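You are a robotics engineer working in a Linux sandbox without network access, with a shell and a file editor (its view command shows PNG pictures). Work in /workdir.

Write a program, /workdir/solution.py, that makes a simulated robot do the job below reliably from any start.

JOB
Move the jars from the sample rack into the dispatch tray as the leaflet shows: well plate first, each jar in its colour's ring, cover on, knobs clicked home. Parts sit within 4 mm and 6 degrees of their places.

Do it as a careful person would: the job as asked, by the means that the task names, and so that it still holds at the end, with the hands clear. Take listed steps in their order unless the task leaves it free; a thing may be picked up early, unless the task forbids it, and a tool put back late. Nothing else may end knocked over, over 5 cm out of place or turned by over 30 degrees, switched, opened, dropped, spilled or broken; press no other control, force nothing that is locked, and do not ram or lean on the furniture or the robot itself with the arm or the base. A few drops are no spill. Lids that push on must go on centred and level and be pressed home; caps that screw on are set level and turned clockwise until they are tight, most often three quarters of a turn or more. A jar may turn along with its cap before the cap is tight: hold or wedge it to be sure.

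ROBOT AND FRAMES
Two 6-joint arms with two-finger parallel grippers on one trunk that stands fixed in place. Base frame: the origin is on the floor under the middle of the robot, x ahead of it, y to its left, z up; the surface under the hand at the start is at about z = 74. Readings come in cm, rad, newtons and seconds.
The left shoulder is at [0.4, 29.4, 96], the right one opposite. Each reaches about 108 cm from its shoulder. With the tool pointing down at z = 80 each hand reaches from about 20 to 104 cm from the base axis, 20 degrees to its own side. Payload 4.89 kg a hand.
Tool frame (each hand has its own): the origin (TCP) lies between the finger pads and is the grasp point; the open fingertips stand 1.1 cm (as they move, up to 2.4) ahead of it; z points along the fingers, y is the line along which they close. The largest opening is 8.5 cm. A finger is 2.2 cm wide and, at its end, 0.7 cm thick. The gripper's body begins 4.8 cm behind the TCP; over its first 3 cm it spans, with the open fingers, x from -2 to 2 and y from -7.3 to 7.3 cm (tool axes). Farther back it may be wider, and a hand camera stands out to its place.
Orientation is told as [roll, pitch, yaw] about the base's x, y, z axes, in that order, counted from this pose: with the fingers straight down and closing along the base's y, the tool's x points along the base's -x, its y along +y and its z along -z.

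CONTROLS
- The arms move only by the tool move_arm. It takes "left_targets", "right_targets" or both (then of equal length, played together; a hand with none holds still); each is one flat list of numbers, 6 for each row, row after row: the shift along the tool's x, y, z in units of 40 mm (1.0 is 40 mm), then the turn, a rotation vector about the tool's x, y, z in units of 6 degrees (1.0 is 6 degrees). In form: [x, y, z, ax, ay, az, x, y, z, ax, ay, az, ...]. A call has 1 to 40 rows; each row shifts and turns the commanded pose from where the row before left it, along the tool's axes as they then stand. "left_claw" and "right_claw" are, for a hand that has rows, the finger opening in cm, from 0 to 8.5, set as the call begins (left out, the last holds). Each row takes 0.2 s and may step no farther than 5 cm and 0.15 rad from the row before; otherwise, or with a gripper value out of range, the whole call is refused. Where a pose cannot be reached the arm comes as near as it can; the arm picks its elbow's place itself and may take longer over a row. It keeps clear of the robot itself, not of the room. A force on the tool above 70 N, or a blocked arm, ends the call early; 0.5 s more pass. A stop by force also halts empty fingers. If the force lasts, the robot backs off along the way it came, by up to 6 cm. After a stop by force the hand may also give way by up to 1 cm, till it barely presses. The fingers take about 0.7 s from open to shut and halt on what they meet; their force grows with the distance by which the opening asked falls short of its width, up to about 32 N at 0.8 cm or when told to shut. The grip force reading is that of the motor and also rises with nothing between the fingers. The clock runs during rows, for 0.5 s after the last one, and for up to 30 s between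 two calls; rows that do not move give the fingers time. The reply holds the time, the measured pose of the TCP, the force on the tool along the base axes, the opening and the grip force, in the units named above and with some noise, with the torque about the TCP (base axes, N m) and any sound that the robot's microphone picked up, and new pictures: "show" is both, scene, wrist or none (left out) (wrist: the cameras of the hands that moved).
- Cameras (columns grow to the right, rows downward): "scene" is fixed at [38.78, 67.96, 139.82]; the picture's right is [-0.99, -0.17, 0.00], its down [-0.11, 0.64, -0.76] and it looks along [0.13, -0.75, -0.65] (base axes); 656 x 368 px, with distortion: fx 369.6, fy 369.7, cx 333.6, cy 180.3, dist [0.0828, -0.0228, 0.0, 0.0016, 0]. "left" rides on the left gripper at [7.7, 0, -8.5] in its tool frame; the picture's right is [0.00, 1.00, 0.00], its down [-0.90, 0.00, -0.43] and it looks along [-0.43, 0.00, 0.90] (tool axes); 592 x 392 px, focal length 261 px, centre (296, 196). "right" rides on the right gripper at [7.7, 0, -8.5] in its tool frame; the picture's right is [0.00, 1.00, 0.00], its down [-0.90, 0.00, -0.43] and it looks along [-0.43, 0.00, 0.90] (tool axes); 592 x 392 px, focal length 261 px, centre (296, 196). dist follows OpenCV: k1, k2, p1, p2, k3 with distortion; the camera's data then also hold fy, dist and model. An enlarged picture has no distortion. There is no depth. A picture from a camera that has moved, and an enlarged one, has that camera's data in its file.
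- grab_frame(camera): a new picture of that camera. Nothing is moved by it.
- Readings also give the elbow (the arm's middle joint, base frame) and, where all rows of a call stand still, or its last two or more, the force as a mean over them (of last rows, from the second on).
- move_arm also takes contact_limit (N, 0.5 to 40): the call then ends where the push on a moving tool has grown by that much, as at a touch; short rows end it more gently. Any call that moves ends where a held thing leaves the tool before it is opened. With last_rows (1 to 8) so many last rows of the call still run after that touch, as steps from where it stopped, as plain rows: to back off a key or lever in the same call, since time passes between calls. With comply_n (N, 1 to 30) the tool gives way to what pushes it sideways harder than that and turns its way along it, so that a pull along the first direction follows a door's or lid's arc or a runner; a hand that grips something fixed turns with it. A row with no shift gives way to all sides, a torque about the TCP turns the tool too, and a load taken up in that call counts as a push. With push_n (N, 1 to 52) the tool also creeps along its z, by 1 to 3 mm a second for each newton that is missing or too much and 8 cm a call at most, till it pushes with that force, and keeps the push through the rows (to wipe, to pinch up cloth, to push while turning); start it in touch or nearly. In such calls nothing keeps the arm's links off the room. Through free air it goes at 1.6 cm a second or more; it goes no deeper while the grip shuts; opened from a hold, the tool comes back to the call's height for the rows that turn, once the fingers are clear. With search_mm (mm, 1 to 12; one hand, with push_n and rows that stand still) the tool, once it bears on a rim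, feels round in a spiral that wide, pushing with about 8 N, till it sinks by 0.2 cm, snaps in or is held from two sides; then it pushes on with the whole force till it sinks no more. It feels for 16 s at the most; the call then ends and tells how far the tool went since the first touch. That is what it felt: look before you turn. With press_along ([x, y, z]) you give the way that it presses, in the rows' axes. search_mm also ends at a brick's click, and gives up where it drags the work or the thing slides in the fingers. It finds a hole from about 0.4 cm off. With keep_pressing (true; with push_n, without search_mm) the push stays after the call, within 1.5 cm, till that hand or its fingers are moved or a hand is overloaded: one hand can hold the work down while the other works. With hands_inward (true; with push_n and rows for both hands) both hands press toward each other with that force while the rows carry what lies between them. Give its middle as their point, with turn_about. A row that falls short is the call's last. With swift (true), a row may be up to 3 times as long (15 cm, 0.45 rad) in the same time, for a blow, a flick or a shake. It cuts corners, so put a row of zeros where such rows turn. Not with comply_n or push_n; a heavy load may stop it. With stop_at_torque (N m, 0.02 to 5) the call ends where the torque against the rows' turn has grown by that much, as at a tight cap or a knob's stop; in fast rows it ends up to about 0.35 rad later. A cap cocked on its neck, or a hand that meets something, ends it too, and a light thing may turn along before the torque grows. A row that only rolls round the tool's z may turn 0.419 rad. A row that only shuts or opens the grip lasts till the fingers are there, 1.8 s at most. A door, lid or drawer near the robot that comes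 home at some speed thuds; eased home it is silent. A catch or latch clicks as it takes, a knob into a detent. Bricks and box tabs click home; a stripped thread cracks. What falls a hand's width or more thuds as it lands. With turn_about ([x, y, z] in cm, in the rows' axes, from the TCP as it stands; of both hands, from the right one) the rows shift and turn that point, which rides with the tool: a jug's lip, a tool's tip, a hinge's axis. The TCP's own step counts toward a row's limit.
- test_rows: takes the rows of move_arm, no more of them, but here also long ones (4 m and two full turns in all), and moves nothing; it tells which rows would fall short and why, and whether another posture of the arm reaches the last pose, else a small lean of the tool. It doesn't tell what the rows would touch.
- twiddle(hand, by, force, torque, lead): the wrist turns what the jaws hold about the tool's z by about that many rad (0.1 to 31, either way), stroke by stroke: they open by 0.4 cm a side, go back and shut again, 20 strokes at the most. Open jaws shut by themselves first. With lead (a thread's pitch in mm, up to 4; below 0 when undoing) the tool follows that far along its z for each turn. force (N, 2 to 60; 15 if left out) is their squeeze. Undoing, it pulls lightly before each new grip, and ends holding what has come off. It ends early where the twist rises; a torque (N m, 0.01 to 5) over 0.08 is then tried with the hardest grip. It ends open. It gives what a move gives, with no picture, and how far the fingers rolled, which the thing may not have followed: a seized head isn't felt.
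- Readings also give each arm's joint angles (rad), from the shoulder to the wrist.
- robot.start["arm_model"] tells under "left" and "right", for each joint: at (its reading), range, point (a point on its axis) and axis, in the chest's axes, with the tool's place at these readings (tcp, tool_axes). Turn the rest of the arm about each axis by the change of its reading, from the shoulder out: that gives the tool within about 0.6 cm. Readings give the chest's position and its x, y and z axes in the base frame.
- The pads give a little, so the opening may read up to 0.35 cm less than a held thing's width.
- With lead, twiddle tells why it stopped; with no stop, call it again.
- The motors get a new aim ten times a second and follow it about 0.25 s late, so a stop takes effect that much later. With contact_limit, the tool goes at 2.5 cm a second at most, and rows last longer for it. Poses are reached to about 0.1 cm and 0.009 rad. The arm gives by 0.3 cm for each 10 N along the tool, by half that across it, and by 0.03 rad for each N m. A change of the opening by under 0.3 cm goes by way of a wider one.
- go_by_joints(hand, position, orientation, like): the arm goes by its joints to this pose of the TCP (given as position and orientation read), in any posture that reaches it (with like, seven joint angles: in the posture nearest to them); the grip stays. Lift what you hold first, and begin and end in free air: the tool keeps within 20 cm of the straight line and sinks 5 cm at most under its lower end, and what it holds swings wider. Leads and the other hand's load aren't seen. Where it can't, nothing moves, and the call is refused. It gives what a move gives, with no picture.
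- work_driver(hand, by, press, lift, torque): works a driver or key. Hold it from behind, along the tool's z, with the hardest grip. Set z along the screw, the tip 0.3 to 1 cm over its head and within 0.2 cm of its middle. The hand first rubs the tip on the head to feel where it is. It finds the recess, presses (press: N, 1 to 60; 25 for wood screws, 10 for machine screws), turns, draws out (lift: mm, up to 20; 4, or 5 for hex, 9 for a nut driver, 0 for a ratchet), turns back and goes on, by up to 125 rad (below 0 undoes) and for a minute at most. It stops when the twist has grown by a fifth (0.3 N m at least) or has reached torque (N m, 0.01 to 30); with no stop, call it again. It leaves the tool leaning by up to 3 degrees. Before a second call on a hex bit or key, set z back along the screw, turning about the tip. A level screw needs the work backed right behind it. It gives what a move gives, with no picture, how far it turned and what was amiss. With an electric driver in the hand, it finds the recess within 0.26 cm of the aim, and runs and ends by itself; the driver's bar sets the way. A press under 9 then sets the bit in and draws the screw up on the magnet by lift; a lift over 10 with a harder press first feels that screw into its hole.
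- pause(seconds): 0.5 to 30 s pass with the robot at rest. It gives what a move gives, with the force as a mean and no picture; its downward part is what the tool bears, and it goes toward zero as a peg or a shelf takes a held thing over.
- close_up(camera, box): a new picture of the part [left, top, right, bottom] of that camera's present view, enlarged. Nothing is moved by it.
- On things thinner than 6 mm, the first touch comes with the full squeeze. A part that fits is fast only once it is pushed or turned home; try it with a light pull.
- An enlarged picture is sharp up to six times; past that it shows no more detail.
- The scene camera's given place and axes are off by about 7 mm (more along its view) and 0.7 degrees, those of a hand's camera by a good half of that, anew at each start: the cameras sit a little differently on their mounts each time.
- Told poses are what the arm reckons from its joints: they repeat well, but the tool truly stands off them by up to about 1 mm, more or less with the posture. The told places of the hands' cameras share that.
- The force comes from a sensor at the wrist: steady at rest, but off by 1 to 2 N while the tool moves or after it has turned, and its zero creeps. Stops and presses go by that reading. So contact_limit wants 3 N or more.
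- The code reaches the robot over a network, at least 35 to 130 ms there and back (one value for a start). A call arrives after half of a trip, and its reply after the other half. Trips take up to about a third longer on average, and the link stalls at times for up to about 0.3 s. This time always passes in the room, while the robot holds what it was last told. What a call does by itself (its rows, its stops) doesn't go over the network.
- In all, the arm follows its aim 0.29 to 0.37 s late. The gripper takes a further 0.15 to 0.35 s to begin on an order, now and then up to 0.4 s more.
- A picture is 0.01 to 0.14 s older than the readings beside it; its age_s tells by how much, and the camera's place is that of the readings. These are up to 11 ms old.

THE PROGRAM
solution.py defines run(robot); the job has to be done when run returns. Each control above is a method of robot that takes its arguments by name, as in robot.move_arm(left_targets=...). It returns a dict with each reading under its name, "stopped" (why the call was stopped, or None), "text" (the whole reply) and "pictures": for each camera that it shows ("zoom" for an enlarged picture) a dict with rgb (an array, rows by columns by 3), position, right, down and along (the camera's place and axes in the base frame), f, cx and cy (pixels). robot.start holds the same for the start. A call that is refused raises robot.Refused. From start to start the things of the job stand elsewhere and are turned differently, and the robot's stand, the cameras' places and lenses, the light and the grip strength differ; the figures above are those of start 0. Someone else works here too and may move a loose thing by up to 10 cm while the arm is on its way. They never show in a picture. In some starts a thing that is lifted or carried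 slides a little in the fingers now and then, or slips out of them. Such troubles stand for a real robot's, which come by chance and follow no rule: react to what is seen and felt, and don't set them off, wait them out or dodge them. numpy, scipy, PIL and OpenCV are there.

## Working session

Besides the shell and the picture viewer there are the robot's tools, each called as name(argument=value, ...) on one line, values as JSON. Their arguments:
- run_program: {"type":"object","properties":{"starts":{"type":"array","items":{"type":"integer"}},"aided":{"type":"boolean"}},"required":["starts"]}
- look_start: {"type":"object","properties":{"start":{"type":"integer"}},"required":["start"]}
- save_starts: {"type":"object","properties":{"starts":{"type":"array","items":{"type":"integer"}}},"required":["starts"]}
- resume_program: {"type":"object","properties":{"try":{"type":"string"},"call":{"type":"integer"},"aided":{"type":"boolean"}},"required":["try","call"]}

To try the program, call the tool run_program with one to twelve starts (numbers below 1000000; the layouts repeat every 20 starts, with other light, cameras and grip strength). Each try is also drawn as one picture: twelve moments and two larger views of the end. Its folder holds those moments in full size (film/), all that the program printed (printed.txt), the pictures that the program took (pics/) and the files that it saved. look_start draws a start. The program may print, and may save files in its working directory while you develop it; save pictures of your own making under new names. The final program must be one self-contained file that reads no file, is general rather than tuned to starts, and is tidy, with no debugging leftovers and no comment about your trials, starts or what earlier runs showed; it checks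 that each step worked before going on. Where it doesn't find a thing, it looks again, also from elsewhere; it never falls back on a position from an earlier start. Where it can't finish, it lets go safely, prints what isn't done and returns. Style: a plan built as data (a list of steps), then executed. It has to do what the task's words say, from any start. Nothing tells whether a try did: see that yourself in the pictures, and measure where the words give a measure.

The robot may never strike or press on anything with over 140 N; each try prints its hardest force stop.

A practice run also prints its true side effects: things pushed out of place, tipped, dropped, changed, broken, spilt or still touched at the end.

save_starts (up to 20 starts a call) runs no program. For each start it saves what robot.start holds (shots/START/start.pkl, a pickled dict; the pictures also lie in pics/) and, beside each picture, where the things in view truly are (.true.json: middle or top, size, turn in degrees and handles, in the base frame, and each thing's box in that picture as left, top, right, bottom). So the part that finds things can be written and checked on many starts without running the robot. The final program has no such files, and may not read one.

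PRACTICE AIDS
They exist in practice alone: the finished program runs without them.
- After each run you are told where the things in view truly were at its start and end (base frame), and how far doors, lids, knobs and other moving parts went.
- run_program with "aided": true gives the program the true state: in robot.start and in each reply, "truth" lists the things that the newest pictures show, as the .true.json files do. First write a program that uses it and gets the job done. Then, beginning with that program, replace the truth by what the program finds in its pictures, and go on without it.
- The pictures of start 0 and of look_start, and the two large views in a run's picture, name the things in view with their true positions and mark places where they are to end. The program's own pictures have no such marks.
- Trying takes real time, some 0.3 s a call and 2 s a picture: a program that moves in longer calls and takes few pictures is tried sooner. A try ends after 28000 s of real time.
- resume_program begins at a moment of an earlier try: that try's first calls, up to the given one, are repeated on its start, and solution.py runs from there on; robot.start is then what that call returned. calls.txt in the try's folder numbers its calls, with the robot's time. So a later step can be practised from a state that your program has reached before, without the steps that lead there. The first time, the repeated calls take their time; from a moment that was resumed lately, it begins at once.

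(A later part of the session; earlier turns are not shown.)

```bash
                cost += self.delivery_for(hand, thing, inverse(grasp) @ thing.pose, seat)[1]
                offers.append((cost, hand))
        cost, hand = min(offers, key=lambda offer: offer[0])
        self.pick(hand, thing)
        return hand

    def insert(self, thing, seat, free):
        hand = self.fetch(thing, seat())
        goal = self.line_up(hand, seat)
        hand.move(raised(goal, free), stride=1.5)
        short = hand.feel_to(raised(goal, -0.4), 6) - 0.4
        print("short", thing.name, short)
        self.check_grip(hand)
        print("seated", step_between(seat(), hand.pose @ hand.hold))
        if thing in self.table.knobs:
            print(hand.send([hand.aim] * 3, push_n=25)["text"])
            self.check_grip(hand)
            print("seated", step_between(seat(), hand.pose @ hand.hold))
        self.let_go(hand)
        thing.packed = True
        view = self.locate_tray(hand, thing in self.table.small)
        pose = self.measure(hand, view, thing, [1, 1, 1, 0.02, 0.02, 0.1 * bool(thing.shape.period)])
        print("after", None if pose is None else step_between(seat(), pose))

    def get_ready(self):
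        for hand in self.hands:
            hand.move(raised(hand.aim, max(SURVEY_HEIGHT - hand.aim[2, 3], 0)))
        table = self.table
        views = self.survey([self.left], [table.tray, table.plate])
        self.calibrate(self.left)
        views = [self.left.develop(view.picture, view.fingers) for view in views]
        table.take_stock(views, [thing for thing in table.things if thing is not table.plate])

    def seat_plate(self):
        self.insert(self.table.plate, lambda: raised(self.table.tray.pose, TRAY_FLOOR), 7.5)

    def find_jars(self):
        self.calibrate(self.right)
        self.survey([self.right, self.left], self.table.small)

    def seat_jar(self, colour):
        self.insert(self.table.jars[colour], lambda: frame((*placed(self.table.plate.pose, (*WELLS[colour], 0))[:2], TRAY_FLOOR)), 5.5)

    def seat_cover(self):
        self.insert(self.table.cover, lambda: raised(self.table.tray.pose, POST_SHOULDER), 2)

    def press_knob(self, end):
        knob = next(knob for knob in self.table.knobs if not knob.packed)
        self.insert(knob, lambda: self.table.tray.pose @ frame((end * POST_X, 0, POST_SHOULDER + COVER_SHEET)), 1.6)


E
cat > src/g_plan.py <<'E'
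# ---------------------------------------------------------------- the plan

class Step(NamedTuple):
    title: str
    action: Callable
    arguments: tuple = ()


PLAN = [
    Step("find the tray and the well plate", Job.get_ready),
    Step("set the well plate into the tray", Job.seat_plate),
    Step("find the jars and the knobs", Job.find_jars),
    *[Step(f"set the {colour} jar into its ring", Job.seat_jar, (colour,)) for colour in WELLS],
    Step("put the cover on", Job.seat_cover),
    Step("click the first knob home", Job.press_knob, (-1,)),
    Step("click the second knob home", Job.press_knob, (1,)),
]


def run(robot):
    job = Job(robot)
    for step in PLAN:
        print("==", step.title)
        try:
            step.action(job, *step.arguments)
        except Trouble as e:
            print("TROUBLE", e)
            if job.left.held or job.right.held or "find" in step.title or "plate" in step.title:
                return
E
python3 - <<'E'
p='/workdir/src/e_table.py';s=open(p).read()
s=s.replace("def screens(self, hand, thing):","def screens(self, hand, thing, tool):").replace("hand.held.solids(hand.pose @ hand.hold)","hand.held.solids(tool @ hand.hold)")
open(p,'w').write(s)
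E
cat > dev/tail.py <<'E'


# ---- debugging tail (development only)
import pickle as _pk, time as _time, traceback as _tb, functools as _ft
np.set_printoptions(precision=3, suppress=True, linewidth=200)
_run = run
_LOG = open("log.txt", "w")
def _p(*a):
    _LOG.write(" ".join(str(x) for x in a) + "\n"); _LOG.flush()
_print = print
def print(*a):
    _p("PRINT", *a); _print(*[str(x)[:110] for x in a])
def _ps(T):
    if T is None: return None
    if T[2, 2] < -0.2: T = T @ FINGERS_DOWN
    return "[%.2f %.2f %.2f | r%.1f p%.1f y%.1f]" % (*T[:3, 3], *Rotation.from_matrix(T[:3, :3]).as_euler("xyz", degrees=True))
def _fmt(x):
    if isinstance(x, Hand): return x.side
    if isinstance(x, Thing): return x.name
    if isinstance(x, Fit): return "Fit(%s sup %.2f shown %.2f doubt %.3f)" % (_ps(x.pose), x.support, x.shown, x.doubt((0, 0, 0)))
    if isinstance(x, np.ndarray) and x.shape == (4, 4): return _ps(x)
    if isinstance(x, (float, np.floating)): return "%.2f" % x
    if isinstance(x, View): return "view#%s" % x.picture.get("n")
    if isinstance(x, (Shape, Solid, Job, Table)) or callable(x): return ""
    if isinstance(x, (list, tuple)): return "(" + ",".join(s for s in map(_fmt, x) if s) + ")"
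    return str(x)[:80]
_depth = [0]
def _trace(cls, name, both=False):
    if not hasattr(cls, name): return
    f = getattr(cls, name)
    def g(*a, **k):
        if both: _p("  " * _depth[0] + ">", name, _fmt(a))
        _depth[0] += 1
        try:
            r = f(*a, **k)
        except Trouble as e:
            _depth[0] -= 1; _p("  " * _depth[0] + "!", name, e); raise
        _depth[0] -= 1
        if not both or r is not None: _p("  " * _depth[0] + "<", name, "" if both else _fmt(a), "->", _fmt(r))
        if name == "calibrate": _p("   mount", step_between(np.eye(4), a[1].mount_error), "table", a[1].table, _ps(a[0].table.plate.pose))
        if name == "check_grip": _p("   hold", a[1].hold[:3, 3], a[1].hold[:3, 2], "width", a[1].width)
        if name == "take_stock":
            for t in r: _p("      ", t.name, _ps(t.pose), _R.err(t))
        return r
    setattr(cls, name, g)
for _n in "survey find calibrate pick check_grip locate_tray line_up let_go fetch insert look_at set_down relay stand_up recover inspect lower press_home verify seated".split(): _trace(Job, _n, True)
for _n in "measure grasp_for delivery_for bare_spot".split(): _trace(Job, _n)
_trace(Table, "take_stock", True)
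_fit = fit
def fit(*a, **k):
    r = _fit(*a, **k)
    if _tb.extract_stack()[-2].name != "sightings": _p("  " * _depth[0] + "  fit", _fmt(a[0]), _fmt(r), "moved", step_between(a[2], r.pose))
    return r
class _Robot:
    def __init__(s, robot):
        s.r = robot; s.start = robot.start; s.Refused = robot.Refused; s.truth = robot.start.get("truth"); s.n = 0; s.pics = []; s.job = None
    def err(s, t):
        if not s.truth: return ""
        key = t.name.split()[0]
        c = [np.r_[x["centre"][:2], x["foot_top_z"][0] - 74] - t.pose[:3, 3] for x in s.truth if key in x["name"] and "foot_top_z" in x]
        return "truth-est %s" % min(c, key=length) if c else ""
    def __getattr__(s, name):
        def call(**k):
            r = getattr(s.r, name)(**k); s.n += 1
            side = "left" if "left_targets" in k or k.get("camera") == "left" else "right"
            if name == "move_arm":
                extra = [l for l in r["text"].split("\n") if not l.startswith(("left_", "right_", "chest", "time_s", "left joints", "right joints"))]
                _p("  " * _depth[0] + "  #%d t%.1f" % (s.n, r["time_s"]), side, len(k[side + "_targets"]) // 6, {a: b for a, b in k.items() if "targets" not in a} or "", r[side + "_position"], r[side + "_orientation"], "F", r[side + "_force"], "w", r[side + "_gripper_width"], r[side + "_gripper_force"], "STOP " + r["stopped"] if r["stopped"] else "", extra or "")
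            if r.get("truth"):
                old = s.truth; s.truth = r["truth"]
                for x in s.truth:
                    if not any(x["name"] == y["name"] and length(np.subtract(x["centre"], y["centre"])) < 0.05 and x.get("tilt") == y.get("tilt") for y in old):
                        rel = ""
                        if name == "move_arm":
                            T = frame(r[side + "_position"], *r[side + "_orientation"][::-1]) @ FINGERS_DOWN
                            rel = placed(inverse(T), x["centre"]).round(2)
                        _p("  " * _depth[0] + "      TRUE", x["name"], x["centre"], "yaw", x.get("yaw"), "tilt", x.get("tilt"), "in tool", rel)
            for p in r["pictures"].values():
                p["n"] = s.n
                h = getattr(s.job, side)
                s.pics.append(dict({a: b for a, b in p.items() if a != "rgb"}, png=cv2.imencode(".png", p["rgb"], [cv2.IMWRITE_PNG_COMPRESSION, 1])[1], side=side, kind=name, truth=s.truth, width=h.width, held=h.held and h.held.name, hold=h.hold,
                                   things=[(t.name, t.pose, t.lost, t.packed) for t in s.job.table.things], by=[f.name for f in _tb.extract_stack() if f.name != "g"][-7:-1]))
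            return r
        return call
_init = Job.__init__
def _init2(s, robot):
    _R.job = s; _init(s, robot)
Job.__init__ = _init2
def run(robot):
    global _R
    _R = _Robot(robot)
    try:
        _run(_R)
    except Exception:
        _p(_tb.format_exc()); _print(_tb.format_exc()[-900:])
    finally:
        _pk.dump(dict(pics=_R.pics, start={k: v for k, v in robot.start.items() if k != "pictures"}, cloth=_R.job.table.cloth, cal={h.side: (h.mount_error, h.table) for h in _R.job.hands}), open("rec.pkl", "wb"))
        _print("cpu %.0f s, %d pictures" % (_time.process_time(), len(_R.pics)))
E
cat > dev/build.sh <<'E'
cd /workdir; cat src/*.py > solution.py; [ "$1" = final ] || cat dev/tail.py $1 >> solution.py; python3 -m py_compile solution.py; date
E
bash dev/build.sh; df -h /workdir
```

```text
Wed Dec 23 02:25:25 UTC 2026
Filesystem      Size  Used Avail Use% Mounted on
/dev/vda        252G  1.7G   80G   3% /
```

run_program(starts=[4], aided=true)

```text
start 4: the program ran to its end; ended at 92 s after 33 calls; force stops 0; side effects: none; picture: runs/006_start4/film.png
truly, at the start (base frame, cm): dispatch tray middle [52.2, 24.4, 77.6], turned -87.0 degrees; well plate middle [56.2, 46.5, 74.7], turned 0.0 degrees; red powder jar middle [29.3, 8.5, 76.6], turned -84.0 degrees; orange powder jar middle [79.4, -0.7, 76.6], turned 83.0 degrees; yellow powder jar middle [69.8, 2.8, 77.0], turned 1.0 degrees; green powder jar middle [39.3, 0.0, 76.6], turned 171.0 degrees; blue powder jar middle [62.9, -10.9, 76.6], turned -91.0 degrees; purple powder jar middle [64.3, 2.8, 77.0], turned -22.0 degrees; pink powder jar middle [71.9, -10.0, 76.6], turned -171.0 degrees; black powder jar middle [41.1, 6.8, 76.6], turned -151.0 degrees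; jar cover middle [68.6, 21.5, 75.3], turned -82.0 degrees; press knob middle [39.5, 22.4, 74.9], turned -49.0 degrees; press knob middle [38.7, 15.8, 74.9], turned -108.0 degrees; teal t-shirt middle [56.9, -23.6, 78.6], its own corners (two of the hem, then the upper outer ends) [[66.7, -27.9, 74.2], [63.5, -26.0, 74.1], [66.5, -19.6, 77.1], [66.5, -21.1, 74.4]], the middle of its top edge [51.0, -21.5, 81.9], 12% lying open; sample rack middle [61.5, 0.0, 74.8], turned 0.0 degrees; leaflet middle [86.3, 29.0, 87.3], turned -90.0 degrees
truly, at the end (base frame, cm): dispatch tray middle [52.2, 24.4, 77.6], turned -87.0 degrees; well plate middle [56.2, 46.5, 74.7], turned 0.0 degrees; red powder jar middle [29.3, 8.5, 76.6], turned -84.0 degrees; orange powder jar middle [79.4, -0.7, 76.6], turned 83.0 degrees; yellow powder jar middle [69.8, 2.8, 77.0], turned 1.0 degrees; green powder jar middle [39.3, 0.0, 76.6], turned 171.0 degrees; blue powder jar middle [62.9, -10.9, 76.6], turned -91.0 degrees; purple powder jar middle [64.3, 2.8, 77.0], turned -22.0 degrees; pink powder jar middle [71.9, -10.0, 76.6], turned -171.0 degrees; black powder jar middle [41.1, 6.8, 76.6], turned -151.0 degrees; jar cover middle [68.6, 21.5, 75.3], turned -82.0 degrees; press knob middle [39.5, 22.4, 74.9], turned -49.0 degrees; press knob middle [38.7, 15.8, 74.9], turned -108.0 degrees; sample rack middle [61.5, 0.0, 74.8], turned 0.0 degrees; teal t-shirt middle [56.9, -23.6, 78.6], its own corners (two of the hem, then the upper outer ends) [[66.7, -27.9, 74.2], [63.5, -26.0, 74.1], [66.5, -19.6, 77.1], [66.5, -21.1, 74.4]], the middle of its top edge [51.0, -21.5, 81.9], 12% lying open
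== find the tray and the well plate
TROUBLE not found: well plate
cpu 51 s, 15 pictures
```

```bash
cd /workdir; d=$(ls -d runs/* | tail -1); wc $d/log.txt; head -150 $d/log.txt | cut -c1-230
```

```text
  77 1052 7030 runs/006_start4/log.txt
PRINT == find the tray and the well plate
  #1 t1.2 left 2  [56.27, 36.07, 109.44] [0.0, 0.0, 0.0] F [-0.2, 0.2, -0.1] w 8.5 0.0  
  #2 t2.8 right 4  [61.45, -15.06, 108.08] [0.0, 0.0, 0.0] F [-0.4, -0.2, -0.3] w 8.5 0.1  
> survey ((left),(dispatch tray,well plate))
    #3 t7.5 right 19  [36.0, -55.97, 108.02] [0.0, 0.0, 0.0] F [0.1, 0.2, 0.1] w 8.5 0.0  
    #4 t10.1 left 9  [40.03, 28.02, 107.99] [0.0, 0.0, 0.0] F [0.5, -0.2, 0.7] w 8.5 0.0  
    #6 t13.2 left 11  [61.99, 30.09, 107.94] [0.0, 0.0, 0.0] F [-0.6, 0.6, -0.1] w 8.5 0.1  
        TRUE leaflet [86.3, 29.0, 87.3] yaw -90.0 tilt 0 in tool [-24.31  -1.09  20.64]
        TRUE sample rack [61.5, 0.0, 74.8] yaw 0.0 tilt 0 in tool [  0.49 -30.09  33.14]
    #8 t16.1 left 9  [76.01, 19.99, 107.96] [0.0, 0.0, 0.0] F [0.0, 0.3, -0.2] w 8.5 0.1  
    #10 t19.5 left 12  [58.0, 2.04, 107.99] [0.0, 0.0, 0.0] F [0.1, 0.6, -0.2] w 8.5 0.1  
        TRUE teal t-shirt [56.9, -23.6, 78.6] yaw None tilt None in tool [  1.1  -25.64  29.39]
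    #12 t22.7 left 11  [35.98, -0.05, 107.93] [0.0, 0.0, 0.0] F [0.4, 0.1, 0.1] w 8.5 0.0  
  > take_stock ((view#5,view#7,view#9,view#11,view#13),(leaflet,dispatch tray,well plate,cover,sample rack,red jar,orange jar,yellow jar,green jar,blue jar,purple jar,pink jar,black jar,knob,knob))
  < take_stock  -> (leaflet,cover,sample rack,red jar,orange jar,yellow jar,green jar,blue jar,purple jar,pink jar,black jar,knob,knob)
       leaflet [77.05 28.46 0.00 | r0.0 p0.0 y-90.4] 
       cover [68.81 21.13 -0.02 | r-0.0 p-0.0 y98.1] truth-est [-0.205  0.374  0.015]
       sample rack [61.63 -0.40 0.00 | r0.0 p0.0 y0.0] truth-est [-0.128  0.4    0.   ]
       red jar [29.61 7.99 -0.73 | r-0.0 p0.0 y-0.0] truth-est [-0.313  0.51   0.733]
       orange jar [79.82 -1.14 -0.67 | r0.0 p0.0 y0.0] truth-est [-0.425  0.442  0.666]
       yellow jar [70.21 2.05 -0.73 | r0.0 p0.0 y0.0] truth-est [-0.408  0.75   1.131]
       green jar [39.63 -0.46 -0.72 | r0.0 p0.0 y0.0] truth-est [-0.33   0.459  0.722]
       blue jar [63.32 -11.33 -0.66 | r0.0 p0.0 y0.0] truth-est [-0.419  0.427  0.663]
       purple jar [64.69 2.16 -0.43 | r0.0 p-0.0 y-0.0] truth-est [-0.388  0.638  0.828]
       pink jar [72.19 -10.34 -0.64 | r0.0 p0.0 y0.0] truth-est [-0.29   0.335  0.644]
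       black jar [41.42 6.29 -0.69 | r-0.0 p0.0 y-0.0] truth-est [-0.323  0.51   0.686]
       knob [39.80 22.00 -0.33 | r-0.0 p-0.0 y0.0] truth-est [-0.304  0.404  0.335]
       knob [38.99 15.48 -0.17 | r-0.0 p-0.0 y0.0] truth-est [-0.286  0.317  0.167]
    #14 t43.4 left 16  [39.94, 28.0, 107.96] [0.0, 0.002, 1.201] F [0.1, 1.1, -1.8] w 8.5 0.0  
    #16 t46.7 left 11  [61.96, 30.06, 107.94] [0.0, 0.002, 1.201] F [-0.5, 1.7, -2.1] w 8.5 0.0  
        TRUE leaflet [86.3, 29.0, 87.3] yaw -90.0 tilt 0 in tool [ -7.85 -23.08  20.62]
        TRUE sample rack [61.5, 0.0, 74.8] yaw 0.0 tilt 0 in tool [ 28.13 -10.44  33.2 ]
    #18 t49.5 left 9  [75.99, 20.03, 107.91] [0.0, 0.002, 1.201] F [-0.4, 2.1, -1.9] w 8.5 0.1  
    #20 t53.0 left 12  [57.99, 1.97, 107.95] [-0.002, 0.0, 1.201] F [0.2, 1.5, -2.3] w 8.5 0.1  
        TRUE teal t-shirt [56.9, -23.6, 78.6] yaw None tilt None in tool [24.24 -8.17 29.37]
    #22 t56.5 left 11  [36.05, 0.02, 107.9] [-0.002, 0.0, 1.201] F [-0.2, 1.8, -2.0] w 8.5 0.2  
  > take_stock ((view#15,view#17,view#19,view#21,view#23),(leaflet,dispatch tray,well plate,cover,sample rack,red jar,orange jar,yellow jar,green jar,blue jar,purple jar,pink jar,black jar,knob,knob))
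  < take_stock  -> (leaflet,cover,sample rack,red jar,orange jar,yellow jar,green jar,blue jar,purple jar,pink jar,black jar,knob,knob)
       leaflet [77.33 28.83 0.00 | r0.0 p0.0 y-90.4] 
       cover [69.12 21.49 -0.01 | r0.0 p0.0 y98.0] truth-est [-0.518  0.013  0.007]
       sample rack [62.01 0.01 0.00 | r0.0 p0.0 y0.2] truth-est [-0.507 -0.013  0.   ]
       red jar [29.89 8.53 -0.73 | r-0.0 p-0.0 y0.0] truth-est [-0.593 -0.033  0.728]
       orange jar [79.94 -0.50 -0.68 | r-0.0 p0.0 y-0.0] truth-est [-0.539 -0.201  0.679]
       yellow jar [70.53 3.00 -0.84 | r-0.0 p0.0 y-0.0] truth-est [-0.728 -0.204  1.238]
       green jar [39.98 -0.01 -0.64 | r-0.0 p-0.0 y0.0] truth-est [-0.682  0.012  0.635]
       blue jar [63.60 -10.78 -0.69 | r0.0 p0.0 y0.0] truth-est [-0.702 -0.118  0.691]
       purple jar [64.88 2.91 -0.55 | r-0.0 p0.0 y-0.0] truth-est [-0.584 -0.115  0.952]
       pink jar [72.46 -9.78 -0.61 | r0.0 p0.0 y0.0] truth-est [-0.561 -0.217  0.61 ]
       black jar [41.71 6.85 -0.68 | r-0.0 p0.0 y-0.0] truth-est [-0.609 -0.049  0.682]
       knob [40.13 22.48 -0.37 | r0.0 p-0.0 y-0.0] truth-est [-0.626 -0.08   0.371]
       knob [39.35 15.89 -0.29 | r-0.0 p-0.0 y0.0] truth-est [-0.649 -0.09   0.293]
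    #24 t78.7 left 29  [40.04, 27.94, 107.96] [0.0, 0.0, -1.198] F [-0.2, -1.5, 2.0] w 8.5 0.1  
    #26 t81.9 left 11  [62.02, 30.02, 107.98] [-0.002, 0.0, -1.198] F [0.3, -1.6, 2.0] w 8.5 0.1  
        TRUE leaflet [86.3, 29.0, 87.3] yaw -90.0 tilt 0 in tool [-9.79 22.28 20.64]
        TRUE sample rack [61.5, 0.0, 74.8] yaw 0.0 tilt 0 in tool [-27.77 -11.35  33.2 ]
    #28 t84.7 left 9  [75.98, 19.94, 107.92] [-0.002, 0.0, -1.198] F [0.2, -1.2, 2.2] w 8.5 0.1  
    #30 t88.2 left 12  [57.98, 1.99, 107.93] [0.0, 0.0, -1.198] F [0.1, -1.3, 2.1] w 8.5 0.0  
        TRUE teal t-shirt [56.9, -23.6, 78.6] yaw None tilt None in tool [-23.44 -10.33  29.33]
    #32 t91.7 left 11  [35.97, 0.09, 107.86] [0.0, 0.0, -1.198] F [0.4, -1.8, 1.8] w 8.5 0.0  
  > take_stock ((view#25,view#27,view#29,view#31,view#33),(leaflet,dispatch tray,well plate,cover,sample rack,red jar,orange jar,yellow jar,green jar,blue jar,purple jar,pink jar,black jar,knob,knob))
  < take_stock  -> (leaflet,dispatch tray,cover,sample rack,red jar,orange jar,yellow jar,green jar,blue jar,purple jar,pink jar,black jar,knob,knob)
       leaflet [76.51 28.58 0.00 | r0.0 p0.0 y-90.5] 
       dispatch tray [52.17 23.86 -0.02 | r0.0 p0.0 y-86.8] truth-est [0.028 0.541 0.017]
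       cover [68.28 21.21 -0.01 | r-0.0 p-0.0 y98.0] truth-est [0.318 0.291 0.013]
       sample rack [61.19 -0.38 0.00 | r0.0 p0.0 y-0.9] truth-est [0.308 0.377 0.   ]
       red jar [29.03 8.06 -0.73 | r-0.0 p-0.0 y0.0] truth-est [0.274 0.437 0.733]
       orange jar [79.05 -1.00 -0.67 | r0.0 p0.0 y0.0] truth-est [0.354 0.297 0.674]
       yellow jar [69.65 2.30 -0.82 | r0.0 p0.0 y0.0] truth-est [0.154 0.502 1.219]
       green jar [39.10 -0.50 -0.58 | r0.0 p-0.0 y-0.0] truth-est [0.201 0.499 0.576]
       blue jar [62.75 -11.30 -0.68 | r0.0 p0.0 y0.0] truth-est [0.151 0.398 0.678]
       purple jar [64.04 2.31 -0.59 | r0.0 p0.0 y0.0] truth-est [0.263 0.493 0.986]
       pink jar [71.64 -10.29 -0.68 | r0.0 p0.0 y0.0] truth-est [0.265 0.294 0.679]
       black jar [40.92 6.24 -0.60 | r0.0 p-0.0 y-0.0] truth-est [0.177 0.558 0.596]
       knob [38.29 15.27 -0.33 | r0.0 p-0.0 y-0.0] truth-est [0.41  0.526 0.329]
       knob [39.24 22.19 -0.19 | r-0.0 p-0.0 y0.0] truth-est [0.259 0.209 0.188]
! survey not found: well plate
PRINT TROUBLE not found: well plate
```

```bash
cd /workdir && wc -l src/*.py dev/*.py && cat src/a_head.py src/b_parts.py
```

```text
  100 src/a_head.py
  172 src/b_parts.py
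  250 src/c_vision.py
  178 src/d_hand.py
  118 src/e_table.py
  362 src/f_job.py
   29 src/g_plan.py
   44 dev/base.py
   22 dev/lib.py
    6 dev/m1.py
   32 dev/m2.py
   35 dev/m3.py
   36 dev/m4.py
   16 dev/mont.py
   29 dev/t1.py
   98 dev/tail.py
   35 dev/v0.py
 1562 total
"""Pack the powder jars into the dispatch tray as its leaflet shows.

PLAN, at the end of this file, lists the steps; run() executes them. Lengths are in cm and
angles in rad. Poses are 4 x 4 matrices in the base frame, with z counted from the table top.
"""
from dataclasses import dataclass
from functools import cached_property
from itertools import product
from typing import Callable, NamedTuple

import cv2
import numpy as np
from scipy.ndimage import gaussian_filter1d
from scipy.optimize import least_squares
from scipy.spatial import cKDTree
from scipy.spatial.transform import Rotation


class Trouble(Exception):
    """A step did not go as it should."""


# ---------------------------------------------------------------- geometry

inverse = np.linalg.inv
UP = np.array([0.0, 0.0, 1.0])


def length(vectors):
    return np.linalg.norm(vectors, axis=-1)


def unit(vectors):
    return vectors / np.maximum(length(vectors), 1e-9)[..., None]


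def wrapped(angle):
    return (angle + np.pi) % (2 * np.pi) - np.pi


def ramp(value, zero, one):
    return np.clip((value - zero) / (one - zero), 0, 1)


def frame(position=(0, 0, 0), yaw=0.0, pitch=0.0, roll=0.0):
    pose = np.eye(4)
    pose[:3, :3] = Rotation.from_euler("xyz", [roll, pitch, yaw]).as_matrix()
    pose[:3, 3] = position
    return pose


def motion(step):
    """The pose reached by a shift and a rotation vector."""
    pose = np.eye(4)
    pose[:3, :3] = Rotation.from_rotvec(step[3:6]).as_matrix()
    pose[:3, 3] = step[:3]
    return pose


def step_between(start, end):
    """Shift and rotation vector from one pose to another, in the axes of the first."""
    change = inverse(start) @ end
    return np.r_[change[:3, 3], Rotation.from_matrix(change[:3, :3]).as_rotvec()]


def raised(pose, height):
    pose = pose.copy()
    pose[..., 2, 3] += height
    return pose


def placed(pose, points):
    """Points given in the frame of a pose (or of each of several), in the outer frame."""
    return np.asarray(points, float) @ np.swapaxes(pose[..., :3, :3], -1, -2) + (
        pose[..., None, :3, 3] if pose.ndim > 2 else pose[:3, 3])


def heading(pose):
    return np.arctan2(pose[1, 0], pose[0, 0])


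def lean(pose):
    return np.arccos(np.clip(pose[2, 2], -1, 1))


def circle(radius, count, centre=(0, 0)):
    angles = np.arange(count) * 2 * np.pi / count
    return np.c_[np.cos(angles), np.sin(angles)] * radius + centre


def lattice(*spans, pitch):
    """Points that fill the box with these (low, high) spans."""
    axes = [np.linspace(low, high, int(np.ceil((high - low) / pitch)) + 1) for low, high in spans]
    return np.stack(np.meshgrid(*axes), -1).reshape(-1, len(spans))


def at_height(points, height):
    return np.concatenate([points, np.full(points.shape[:-1] + (1,), float(height))], -1)


# ---------------------------------------------------------------- the parts
# Each part's frame lies in the middle of its foot, with x along its length.

WELLS = {"red": (-7.8, 2.7), "orange": (-2.6, 2.7), "yellow": (2.6, 2.7), "green": (7.8, 2.7),
         "blue": (-7.8, -2.7), "purple": (-2.6, -2.7), "pink": (2.6, -2.7), "black": (7.8, -2.7)}
INKS = {"red": (0.85, 0.25, 0.2), "orange": (1.1, 0.6, 0.15), "yellow": (1.1, 1.0, 0.2),
        "green": (0.3, 0.7, 0.3), "blue": (0.2, 0.4, 0.85), "purple": (0.6, 0.35, 0.8),
        "pink": (1.1, 0.75, 0.85), "black": (0.15, 0.15, 0.15)}
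POST_X = 11.9
TRAY_FLOOR, TRAY_RIM, POST_SHOULDER, POST_TOP = 0.4, 2.2, 5.8, 7.2
PLATE_TOP, JAR_TOP, KNOB_TOP, COVER_SHEET, COVER_TOP = 1.4, 5.2, 1.8, 0.3, 2.6
LEAFLET_SLOPE = np.radians(62)


class Patch(NamedTuple):
    """Points at one height of a part that show a certain colour ('not ...': any other)."""
    colour: str
    height: float
    points: np.ndarray


class Outline(NamedTuple):
    """Points on a part's visible edges."""
    points: np.ndarray
    outward: np.ndarray
    contrast: np.ndarray  # colour inside the edge less colour outside it
    rounding: np.ndarray  # radius of the edge; the point is that radius's centre
    wall: np.ndarray      # height of a wall of the same colour under the edge


class Solid(NamedTuple):
    """A box, or with a radius an upright cylinder, about the origin of its pose."""
    pose: np.ndarray
    half: tuple
    radius: float = 0.0

    def distance(self, points):
        over = np.abs((points - self.pose[:3, 3]) @ self.pose[:3, :3]) - self.half
        side = length(np.maximum(over[..., :2], 0)) + np.minimum(over[..., :2].max(-1), 0)
        over = np.stack([side - self.radius, over[..., 2]], -1)
        return length(np.maximum(over, 0)) + np.minimum(over.max(-1), 0)

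    def points(self):
        core = lattice(*[(-half, half) for half in self.half], pitch=1.3)
        if self.radius:
            core = (core[:, None] + at_height(circle(self.radius, 10), 0)).reshape(-1, 3)
        return placed(self.pose, core)


def block(size_x, size_y, top):
    return Solid(frame((0, 0, top / 2)), (size_x / 2, size_y / 2, top / 2))


def column(radius, top, x=0.0):
    return Solid(frame((x, 0, top / 2)), (0, 0, top / 2), radius)


def edge(points, outward, height, contrast, rounding=0.0, wall=0.0):
    count = len(points)
    return Outline(at_height(points - rounding * outward, height - rounding), at_height(outward, 0),
                   np.tile(contrast, (count, 1)), np.full(count, rounding), np.full(count, wall))


def round_edge(radius, height, contrast, centre=(0, 0), **form):
    return edge(circle(radius, 48, centre), circle(1, 48), height, contrast, **form)


def rectangle(size_x, size_y, corner, pitch):
    """Points along a rectangle's sides, short of its corners, and their outward normals."""
    points, outward = [], []
    for sign in (-1, 1):
        x, y = sign * size_x / 2, sign * size_y / 2
        for side, normal in (
                (lattice((corner - abs(x), abs(x) - corner), (y, y), pitch=pitch), (0, sign)),
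                (lattice((x, x), (corner - abs(y), abs(y) - corner), pitch=pitch), (sign, 0))):
            points.append(side)
            outward.append(np.tile(normal, (len(side), 1)))
    return np.concatenate(points), np.concatenate(outward).astype(float)


def border(size_x, size_y):
    return rectangle(size_x, size_y, 0.2, 0.5)[0]


def joined(*outlines):
    return Outline(*map(np.concatenate, zip(*outlines)))


def printed(colour, left, right, up):
    """A line of the leaflet's print, so far up its sloping board."""
    back = up * np.cos(LEAFLET_SLOPE)
    return Patch(colour, up * np.sin(LEAFLET_SLOPE), lattice((left, right), (back, back), pitch=0.5))


class Grip(NamedTuple):
    width: float
    opening: float  # of the fingers on their way to and from the part
    height: float   # of the point on the part's axis that lies between the pads
    depth: float    # to which the fingertips reach past that point
    yaws: tuple = tuple(np.radians(range(0, 360, 5)))
    tilts: tuple = tuple(np.radians([0, -10, 10, -20, 20, -30, 30, -38, 38]))


class Shape(NamedTuple):
    patches: list
    solids: list
    outline: Outline = None
    grip: Grip = None
    period: float = 0.0  # the turn after which it looks the same again; 0 if it is round


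TRAY = Shape(
    [Patch("tray", TRAY_RIM, border(25.6, 11.8)),
     Patch("not tray", TRAY_RIM, border(29.0, 15.2)),
     Patch("key", TRAY_RIM, circle(0.25, 4, (-12.5, -5.6)))],
    [block(26.8, 13.0, TRAY_RIM), column(0.5, POST_TOP, -POST_X), column(0.5, POST_TOP, POST_X)],
    edge(*rectangle(26.8, 13.0, 0.7, 0.35), TRAY_RIM, (-0.6, 0.15, 0.0), rounding=0.15, wall=1.9),
    period=2 * np.pi)

# The plate is wider than the hand: it is held by the web between two diagonal wells.
PLATE = Shape(
    [Patch(colour, PLATE_TOP, circle(2.15, 20, well)) for colour, well in WELLS.items()],
    [block(25.8, 12.0, PLATE_TOP)],
    joined(*[round_edge(2.4, PLATE_TOP, np.subtract(INKS[colour], 1), well)
             for colour, well in WELLS.items()]),
    Grip(4.7, 6.5, PLATE_TOP, 1.15, np.radians([43.9, 136.1, 223.9, 316.1]), (0,)),
    period=2 * np.pi)

COVER = Shape(
    [Patch("handle", COVER_TOP, border(6.2, 0.6)),
     Patch("smoke", COVER_SHEET, border(24.4, 8.2)),
     Patch("not smoke", COVER_SHEET, border(27.2, 11.0))],
    [block(25.8, 9.6, COVER_SHEET), block(7.0, 1.4, COVER_TOP)],
    joined(edge(*rectangle(25.8, 9.6, 1.0, 0.4), COVER_SHEET, (-0.3, -0.25, -0.25), wall=0.3),
           edge(*rectangle(7.0, 1.4, 0.4, 0.15), COVER_TOP, (-0.35, -0.4, -0.4),
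                rounding=0.25, wall=1.9)),
    Grip(7.0, 8.5, COVER_TOP, 1.9, np.radians([90, 270]), (0,)),
    period=np.pi)

KNOB = Shape(
    [Patch("knob", KNOB_TOP, circle(0.8, 16)),
     Patch("knob", KNOB_TOP, circle(0.3, 8)),
     Patch("not knob", KNOB_TOP, circle(1.45, 24))],
    [column(1.1, KNOB_TOP)],
    round_edge(1.1, KNOB_TOP, (0.25, -0.45, -0.2), rounding=0.25, wall=0.5),
    Grip(2.2, 3.6, 1.3, 1.0))

RACK = Shape(
    [Patch("rack", 1.5, border(21.3, 10.3)),
     Patch("rack", 1.5, lattice((-10, 10), (0, 0), pitch=1)),
     Patch("not rack", 1.5, border(24.3, 13.3))],
    [block(22.5, 11.5, 1.6)], period=np.pi)

LEAFLET = Shape(
    [printed("ink", 11.3, 19.7, 4.8), printed("ink", 11.3, 19.7, 8.5),
     printed("ink", 1.3, 9.2, 6.8), printed("icon", -2.0, -1.0, 12.8),
     printed("table", -19, 0, 2.0), printed("table", 1, 19, 2.5), printed("table", 1, 19, 10.8),
     printed("table", 0.6, 9, 12.8), printed("table", -8.5, -4.5, 12.8),
     printed("table", -9, 9, 15.4)],
    [Solid(frame(roll=LEAFLET_SLOPE) @ frame((0, 14.9, -8)), (21.1, 15.1, 8))], period=2 * np.pi)


def jar_shape(colour):
    return Shape(
        [Patch(colour, JAR_TOP, circle(1.1, 24)),
         Patch("not " + colour, JAR_TOP, circle(1.62, 24)),
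         Patch("white", JAR_TOP, circle(1.6, 24))],
        [column(1.8, JAR_TOP)],
        round_edge(1.35, JAR_TOP, np.subtract(INKS[colour], 1.1)),
        Grip(3.6, 5.0, 4.6, 1.8))
```

```bash
cd /workdir && cat src/c_vision.py
```

```text
# ---------------------------------------------------------------- seeing

# Lowest and highest hue in degrees, and the saturation and brightness that count in full.
HUES = {"red": (-12, 13, 0.45, 0.4), "orange": (15, 40, 0.5, 0.5), "yellow": (42, 75, 0.4, 0.5),
        "green": (90, 140, 0.35, 0.35), "blue": (208, 243, 0.4, 0.35),
        "purple": (247, 293, 0.3, 0.35), "pink": (297, 354, 0.16, 0.6),
        "knob": (-12, 14, 0.5, 0.55), "key": (28, 75, 0.45, 0.4), "rack": (26, 42, 0.55, 0.2),
        "icon": (-12, 11, 0.45, 0.3), "tray": (138, 176, 0.25, 0.15), "cloth": (178, 206, 0.28, 0.08)}


def white_of(rgb):
    """The colour in which a picture shows the table."""
    pixels = rgb[::3, ::3].reshape(-1, 3)
    pixels = pixels[np.ptp(pixels, axis=1) <= 0.3 * pixels.max(1)]
    pixels = pixels[np.argsort(pixels.sum(1))]
    level = pixels[int(0.78 * len(pixels))].mean()
    unclipped = pixels[pixels.max(1) < 252]
    tint = np.median(unclipped[int(0.7 * len(unclipped)):], axis=0)
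    return tint * level / tint.mean()


def camera_pose(picture):
    pose = np.eye(4)
    axes = np.column_stack([picture["right"], picture["down"], picture["along"]])
    pose[:3, :3] = Rotation.from_matrix(axes).as_matrix()
    pose[:3, 3] = picture["position"]
    return pose


class Lens(NamedTuple):
    focal: float
    centre: np.ndarray
    size: np.ndarray

    @classmethod
    def of(cls, picture):
        return cls(picture["f"], np.array([picture["cx"], picture["cy"]]) - 0.5,
                   np.array(picture["rgb"].shape[1::-1]))

    def rays(self, pixels):
        return unit(at_height((pixels - self.centre) / self.focal, 1))


class Sight:
    """What a hand's camera can see from one pose."""

    def __init__(self, lens, camera, tool, fingers):
        self.lens, self.camera, self.tool, self.fingers = lens, camera, tool, fingers
        self.eye = camera[:3, 3]

    def pixels(self, points):
        local = (points - self.eye) @ self.camera[:3, :3]
        return self.lens.centre + self.lens.focal * local[..., :2] / np.maximum(local[..., 2:], 1e-3)

    def pixel_size(self, points):
        return np.median(length(points - self.eye)) / self.lens.focal

    def shows(self, points, solids=()):
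        """Which points are in the picture and hidden neither by a finger nor by a solid."""
        where = self.pixels(points)
        shown = ((where > 3) & (where < self.lens.size - 4)).all(1)
        away, rays = length(self.eye - points), unit(self.eye - points)
        balls = placed(self.tool, self.fingers[:, :3]) - points[:, None]
        along = np.clip(np.einsum("pbk,pk->pb", balls, rays), 0, away[:, None])
        shown &= (length(balls - along[..., None] * rays[:, None]) > self.fingers[:, 3] + 0.1).all(1)
        travelled = np.full(len(points), 0.3)
        for _ in range(20 if solids else 0):
            reached = points + rays * np.minimum(travelled, away)[:, None]
            room = np.min([solid.distance(reached) for solid in solids], axis=0)
            shown &= room > 0.1
            travelled += np.maximum(room, 0.6)
        return shown


class View(Sight):
    """A picture, white balanced, together with where it was taken from."""

    def __init__(self, picture, camera, tool, fingers, white=None):
        super().__init__(Lens.of(picture), camera, tool, fingers)
        rgb = picture["rgb"].astype(np.float32)
        self.picture = picture
        self.white = white_of(rgb) if white is None else white
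        self.rgb = rgb / self.white.astype(np.float32)
        self._likeness = {}

    def sample(self, image, points):
        """The image's values where the points (in rows and columns) appear; 0 outside it."""
        where = np.clip(self.pixels(points), -9, 9999).astype(np.float32)
        return cv2.remap(image, where[..., 0], where[..., 1], cv2.INTER_LINEAR)

    @cached_property
    def unobstructed(self):
        """An image that is 0 where the fingers are and 1 elsewhere."""
        ticks = [np.arange(1.5, size, 4) for size in self.lens.size]
        rays = self.lens.rays(np.dstack(np.meshgrid(*ticks)))
        balls = placed(inverse(self.camera) @ self.tool, self.fingers[:, :3])
        grazing = np.sqrt(np.maximum(length(balls) ** 2 - self.fingers[:, 3] ** 2, 0))
        free = (rays @ balls.T < grazing).all(-1).astype(np.float32)
        return cv2.resize(free, tuple(self.lens.size), interpolation=cv2.INTER_LINEAR)

    @cached_property
    def _hsv(self):
        return cv2.split(cv2.cvtColor(cv2.GaussianBlur(self.rgb, (0, 0), 0.5), cv2.COLOR_RGB2HSV))

    def likeness(self, colour):
        """An image of how well each pixel has the named colour, from 0 to 1."""
        if colour not in self._likeness:
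            self._likeness[colour] = self._rate(colour).astype(np.float32)
        return self._likeness[colour]

    def _rate(self, colour):
        hue, saturation, value = self._hsv
        if colour.startswith("not "):
            return 1 - self.likeness(colour[4:])
        if colour in HUES:
            low, high, rich, bright = HUES[colour]
            off = np.abs((hue - (low + high) / 2 + 180) % 360 - 180) - (high - low) / 2
            return (ramp(off, 2, -2) * ramp(saturation, rich / 2, rich)
                    * ramp(value, 0.6 * bright, bright))
        if colour == "smoke":
            red, green, blue = cv2.split(cv2.GaussianBlur(self.rgb, (0, 0), 1.2))
            coolness = 1 - 2 * red / np.maximum(green + blue, 0.1)
            return ramp(coolness, 0.025, 0.06) * ramp(saturation, 0.3, 0.2) * ramp(value, 0.3, 0.4)
        return {"white": ramp(saturation, 0.4, 0.2) * ramp(value, 0.55, 0.8),
                "table": ramp(saturation, 0.14, 0.08) * ramp(value, 0.55, 0.7),
                "black": ramp(value, 0.55, 0.35) * ramp(saturation * value, 0.13, 0.08),
                "handle": ramp(value, 0.55, 0.42) * ramp(saturation * value, 0.1, 0.06),
                "ink": ramp(value * (1 - saturation), 0.8, 0.55)}[colour]


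def colour_match(view, shape, pose, solids=()):
    """How well the part's colours show where this pose puts them, from 0 to 1."""
    shares = []
    for patch in shape.patches:
        points = placed(pose, at_height(patch.points, patch.height))
        shown = view.shows(points, solids)
        if shown.mean() > 0.25:
            shares.append(view.sample(view.likeness(patch.colour), points[None, shown]).mean())
    return np.exp(np.log(np.maximum(shares, 0.02)).mean()) if shares else 0.0


def scan(view, shape, centre, span, pitch, yaws, base):
    """Rate the part's colours on a grid of places; gives the grid, best ratings and their yaws."""
    margin = int(max(length(patch.points).max() for patch in shape.patches) / pitch) + 2
    ticks = np.arange(-int(span / pitch) - margin, int(span / pitch) + margin + 1) * pitch
    grid = np.dstack(np.meshgrid(centre[0] + ticks, centre[1] + ticks))
    layers = {}
    for colour, height in {patch[:2] for patch in shape.patches}:
        evidence = (view.likeness(colour) - 0.4) * view.unobstructed
        layer = view.sample(evidence, at_height(grid, base + height)) + 0.4
        layers[colour, height] = cv2.dilate(layer, np.ones((3, 3))) if pitch > 0.3 else layer
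    inner = len(ticks) - 2 * margin
    ratings = np.zeros((len(yaws), inner, inner), np.float32)
    for rating, yaw in zip(ratings, yaws):
        turn = frame(yaw=yaw)[:2, :2]
        for colour, height, points in shape.patches:
            cells = np.rint(points @ turn.T / pitch).astype(int) + margin
            total = sum(layers[colour, height][y:y + inner, x:x + inner] for x, y in cells)
            rating += np.log(np.maximum(total / len(cells), 0.02)) / len(shape.patches)
        rating[:] = cv2.GaussianBlur(np.exp(rating), (3, 3), 0.6)
    return grid[margin:-margin, margin:-margin], ratings.max(0), np.asarray(yaws)[ratings.argmax(0)]


def search(view, shape, count=1, base=0.0):
    """The most likely poses of the part in a picture, going by its colours."""
    span = min(1.1 * view.eye[2], 45)
    centre = view.eye[:2] + 0.8 * span * view.camera[:2, 2]
    small = max(length(patch.points).max() for patch in shape.patches) < 5
    turn = 0.26 if small else 0.087
    yaws = np.arange(0, shape.period or turn, turn)
    grid, ratings, turns = scan(view, shape, centre, span, 0.2 if small else 0.5, yaws, base)
    poses = []
    for _ in range(count):
        best = np.unravel_index(ratings.argmax(), ratings.shape)
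        if ratings[best] < 0.45:
            break
        near = turns[best] + (np.linspace(-turn, turn, 13) if shape.period else np.zeros(1))
        places, finer, angles = scan(view, shape, grid[best], 0.4 if small else 1.5, 0.1, near, base)
        top = finer > finer.max() - 0.01
        poses.append(frame((*places[top].mean(0), base), angles[top].mean()))
        ratings[length(grid - grid[best]) < 2.5] = 0
    return poses


class Fit(NamedTuple):
    pose: np.ndarray
    support: float  # share of the edge points in view at which an edge was found
    shown: float    # share of the edge points that are in view
    spread: np.ndarray  # covariance of the pose's shift and turn

    def doubt(self, point):
        """Standard deviation of where a point of the part lies, seen from above."""
        lever = np.c_[np.eye(3), np.cross(np.eye(3), point).T][:2]
        return np.sqrt(np.trace(lever @ self.spread @ lever.T))


def silhouette(view, outline, pose):
    """The outline's points as the camera sees them, and the way across each edge."""
    points, outward = placed(pose, outline.points), outline.outward @ pose[:3, :3].T
    facing = np.einsum("pk,pk->p", view.eye - points, outward) > 0
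    points = points - np.outer(facing * outline.wall, pose[:3, 2])
    across = unit(np.cross(points - view.eye, np.cross(pose[:3, 2], outward)))
    return points + across * outline.rounding[:, None], across


def edge_offsets(view, points, across, contrast, window):
    """How far across each point its edge lies, and how much of the expected contrast it has."""
    blur = max(0.9 * view.pixel_size(points), window / 12)
    ticks = np.arange(-window - 3 * blur, window + 3 * blur, blur / 2)
    lines = points[:, None] + ticks[:, None] * across[:, None]
    profile = np.einsum("ptk,pk->pt", view.sample(view.rgb, lines),
                        contrast / length(contrast)[:, None] ** 2)
    slope = -gaussian_filter1d(profile, 2.0, axis=1, order=1, mode="nearest")
    where = view.pixels(lines)
    outside = ((where < 0) | (where > view.lens.size - 1)).any(-1)
    slope[gaussian_filter1d(outside.astype(float), 2.0, axis=1) > 0.001] = 0
    peak = (slope * (1 - 0.4 * (ticks / ticks[0]) ** 2))[:, 4:-4].argmax(1) + 4
    before, top, after = (slope[np.arange(len(peak)), peak + shift] for shift in (-1, 0, 1))
    between = np.clip((after - before) / np.maximum(2 * (2 * top - before - after), 1e-6), -1, 1)
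    return ticks[peak] + between * blur / 2, 5 * top


def fit(view, shape, guess, freedom, window, solids=()):
    """Move the part from a guess till its outline lies on the picture's edges.

    freedom holds how far off the guess may be in each shift and turn, in the part's axes.
    """
    outline, pose = shape.outline, guess
    prior = np.diag(np.maximum(freedom, 1e-5) ** -2.0)
    shown = view.shows(silhouette(view, outline, pose)[0], solids)
    if shown.sum() < 8:
        return Fit(guess, 0.0, shown.mean(), inverse(prior))
    for narrowing in (1, 0.7, 0.4, 0.2, 0.1):
        points, across = (part[shown] for part in silhouette(view, outline, pose))
        tolerance = max(1.2 * view.pixel_size(points), 0.05)
        reach = max(window * narrowing, 2.2 * tolerance)
        offsets, strength = edge_offsets(view, points, across, outline.contrast[shown], reach)
        axes = pose[:3, :3]
        slopes = np.c_[across @ axes, np.cross(points - pose[:3, 3], across) @ axes]
        drift, step = step_between(guess, pose), np.zeros(6)
        for cutoff in np.geomspace(2 * reach, max(reach / 3, 1.5 * tolerance), 6):
            misfit = np.minimum(np.abs(offsets - slopes @ step) / cutoff, 1)
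            weights = ramp(strength, 0.05, 0.25) * (1 - misfit ** 2) ** 2 / tolerance ** 2
            normal = slopes.T @ (weights[:, None] * slopes) + prior
            step = np.linalg.solve(normal, slopes.T @ (weights * offsets) - prior @ drift)
        pose = pose @ motion(step)
    found = (np.abs(offsets - slopes @ step) < tolerance) & (strength > 0.12)
    return Fit(pose, found.mean(), shown.mean(), inverse(normal))
```

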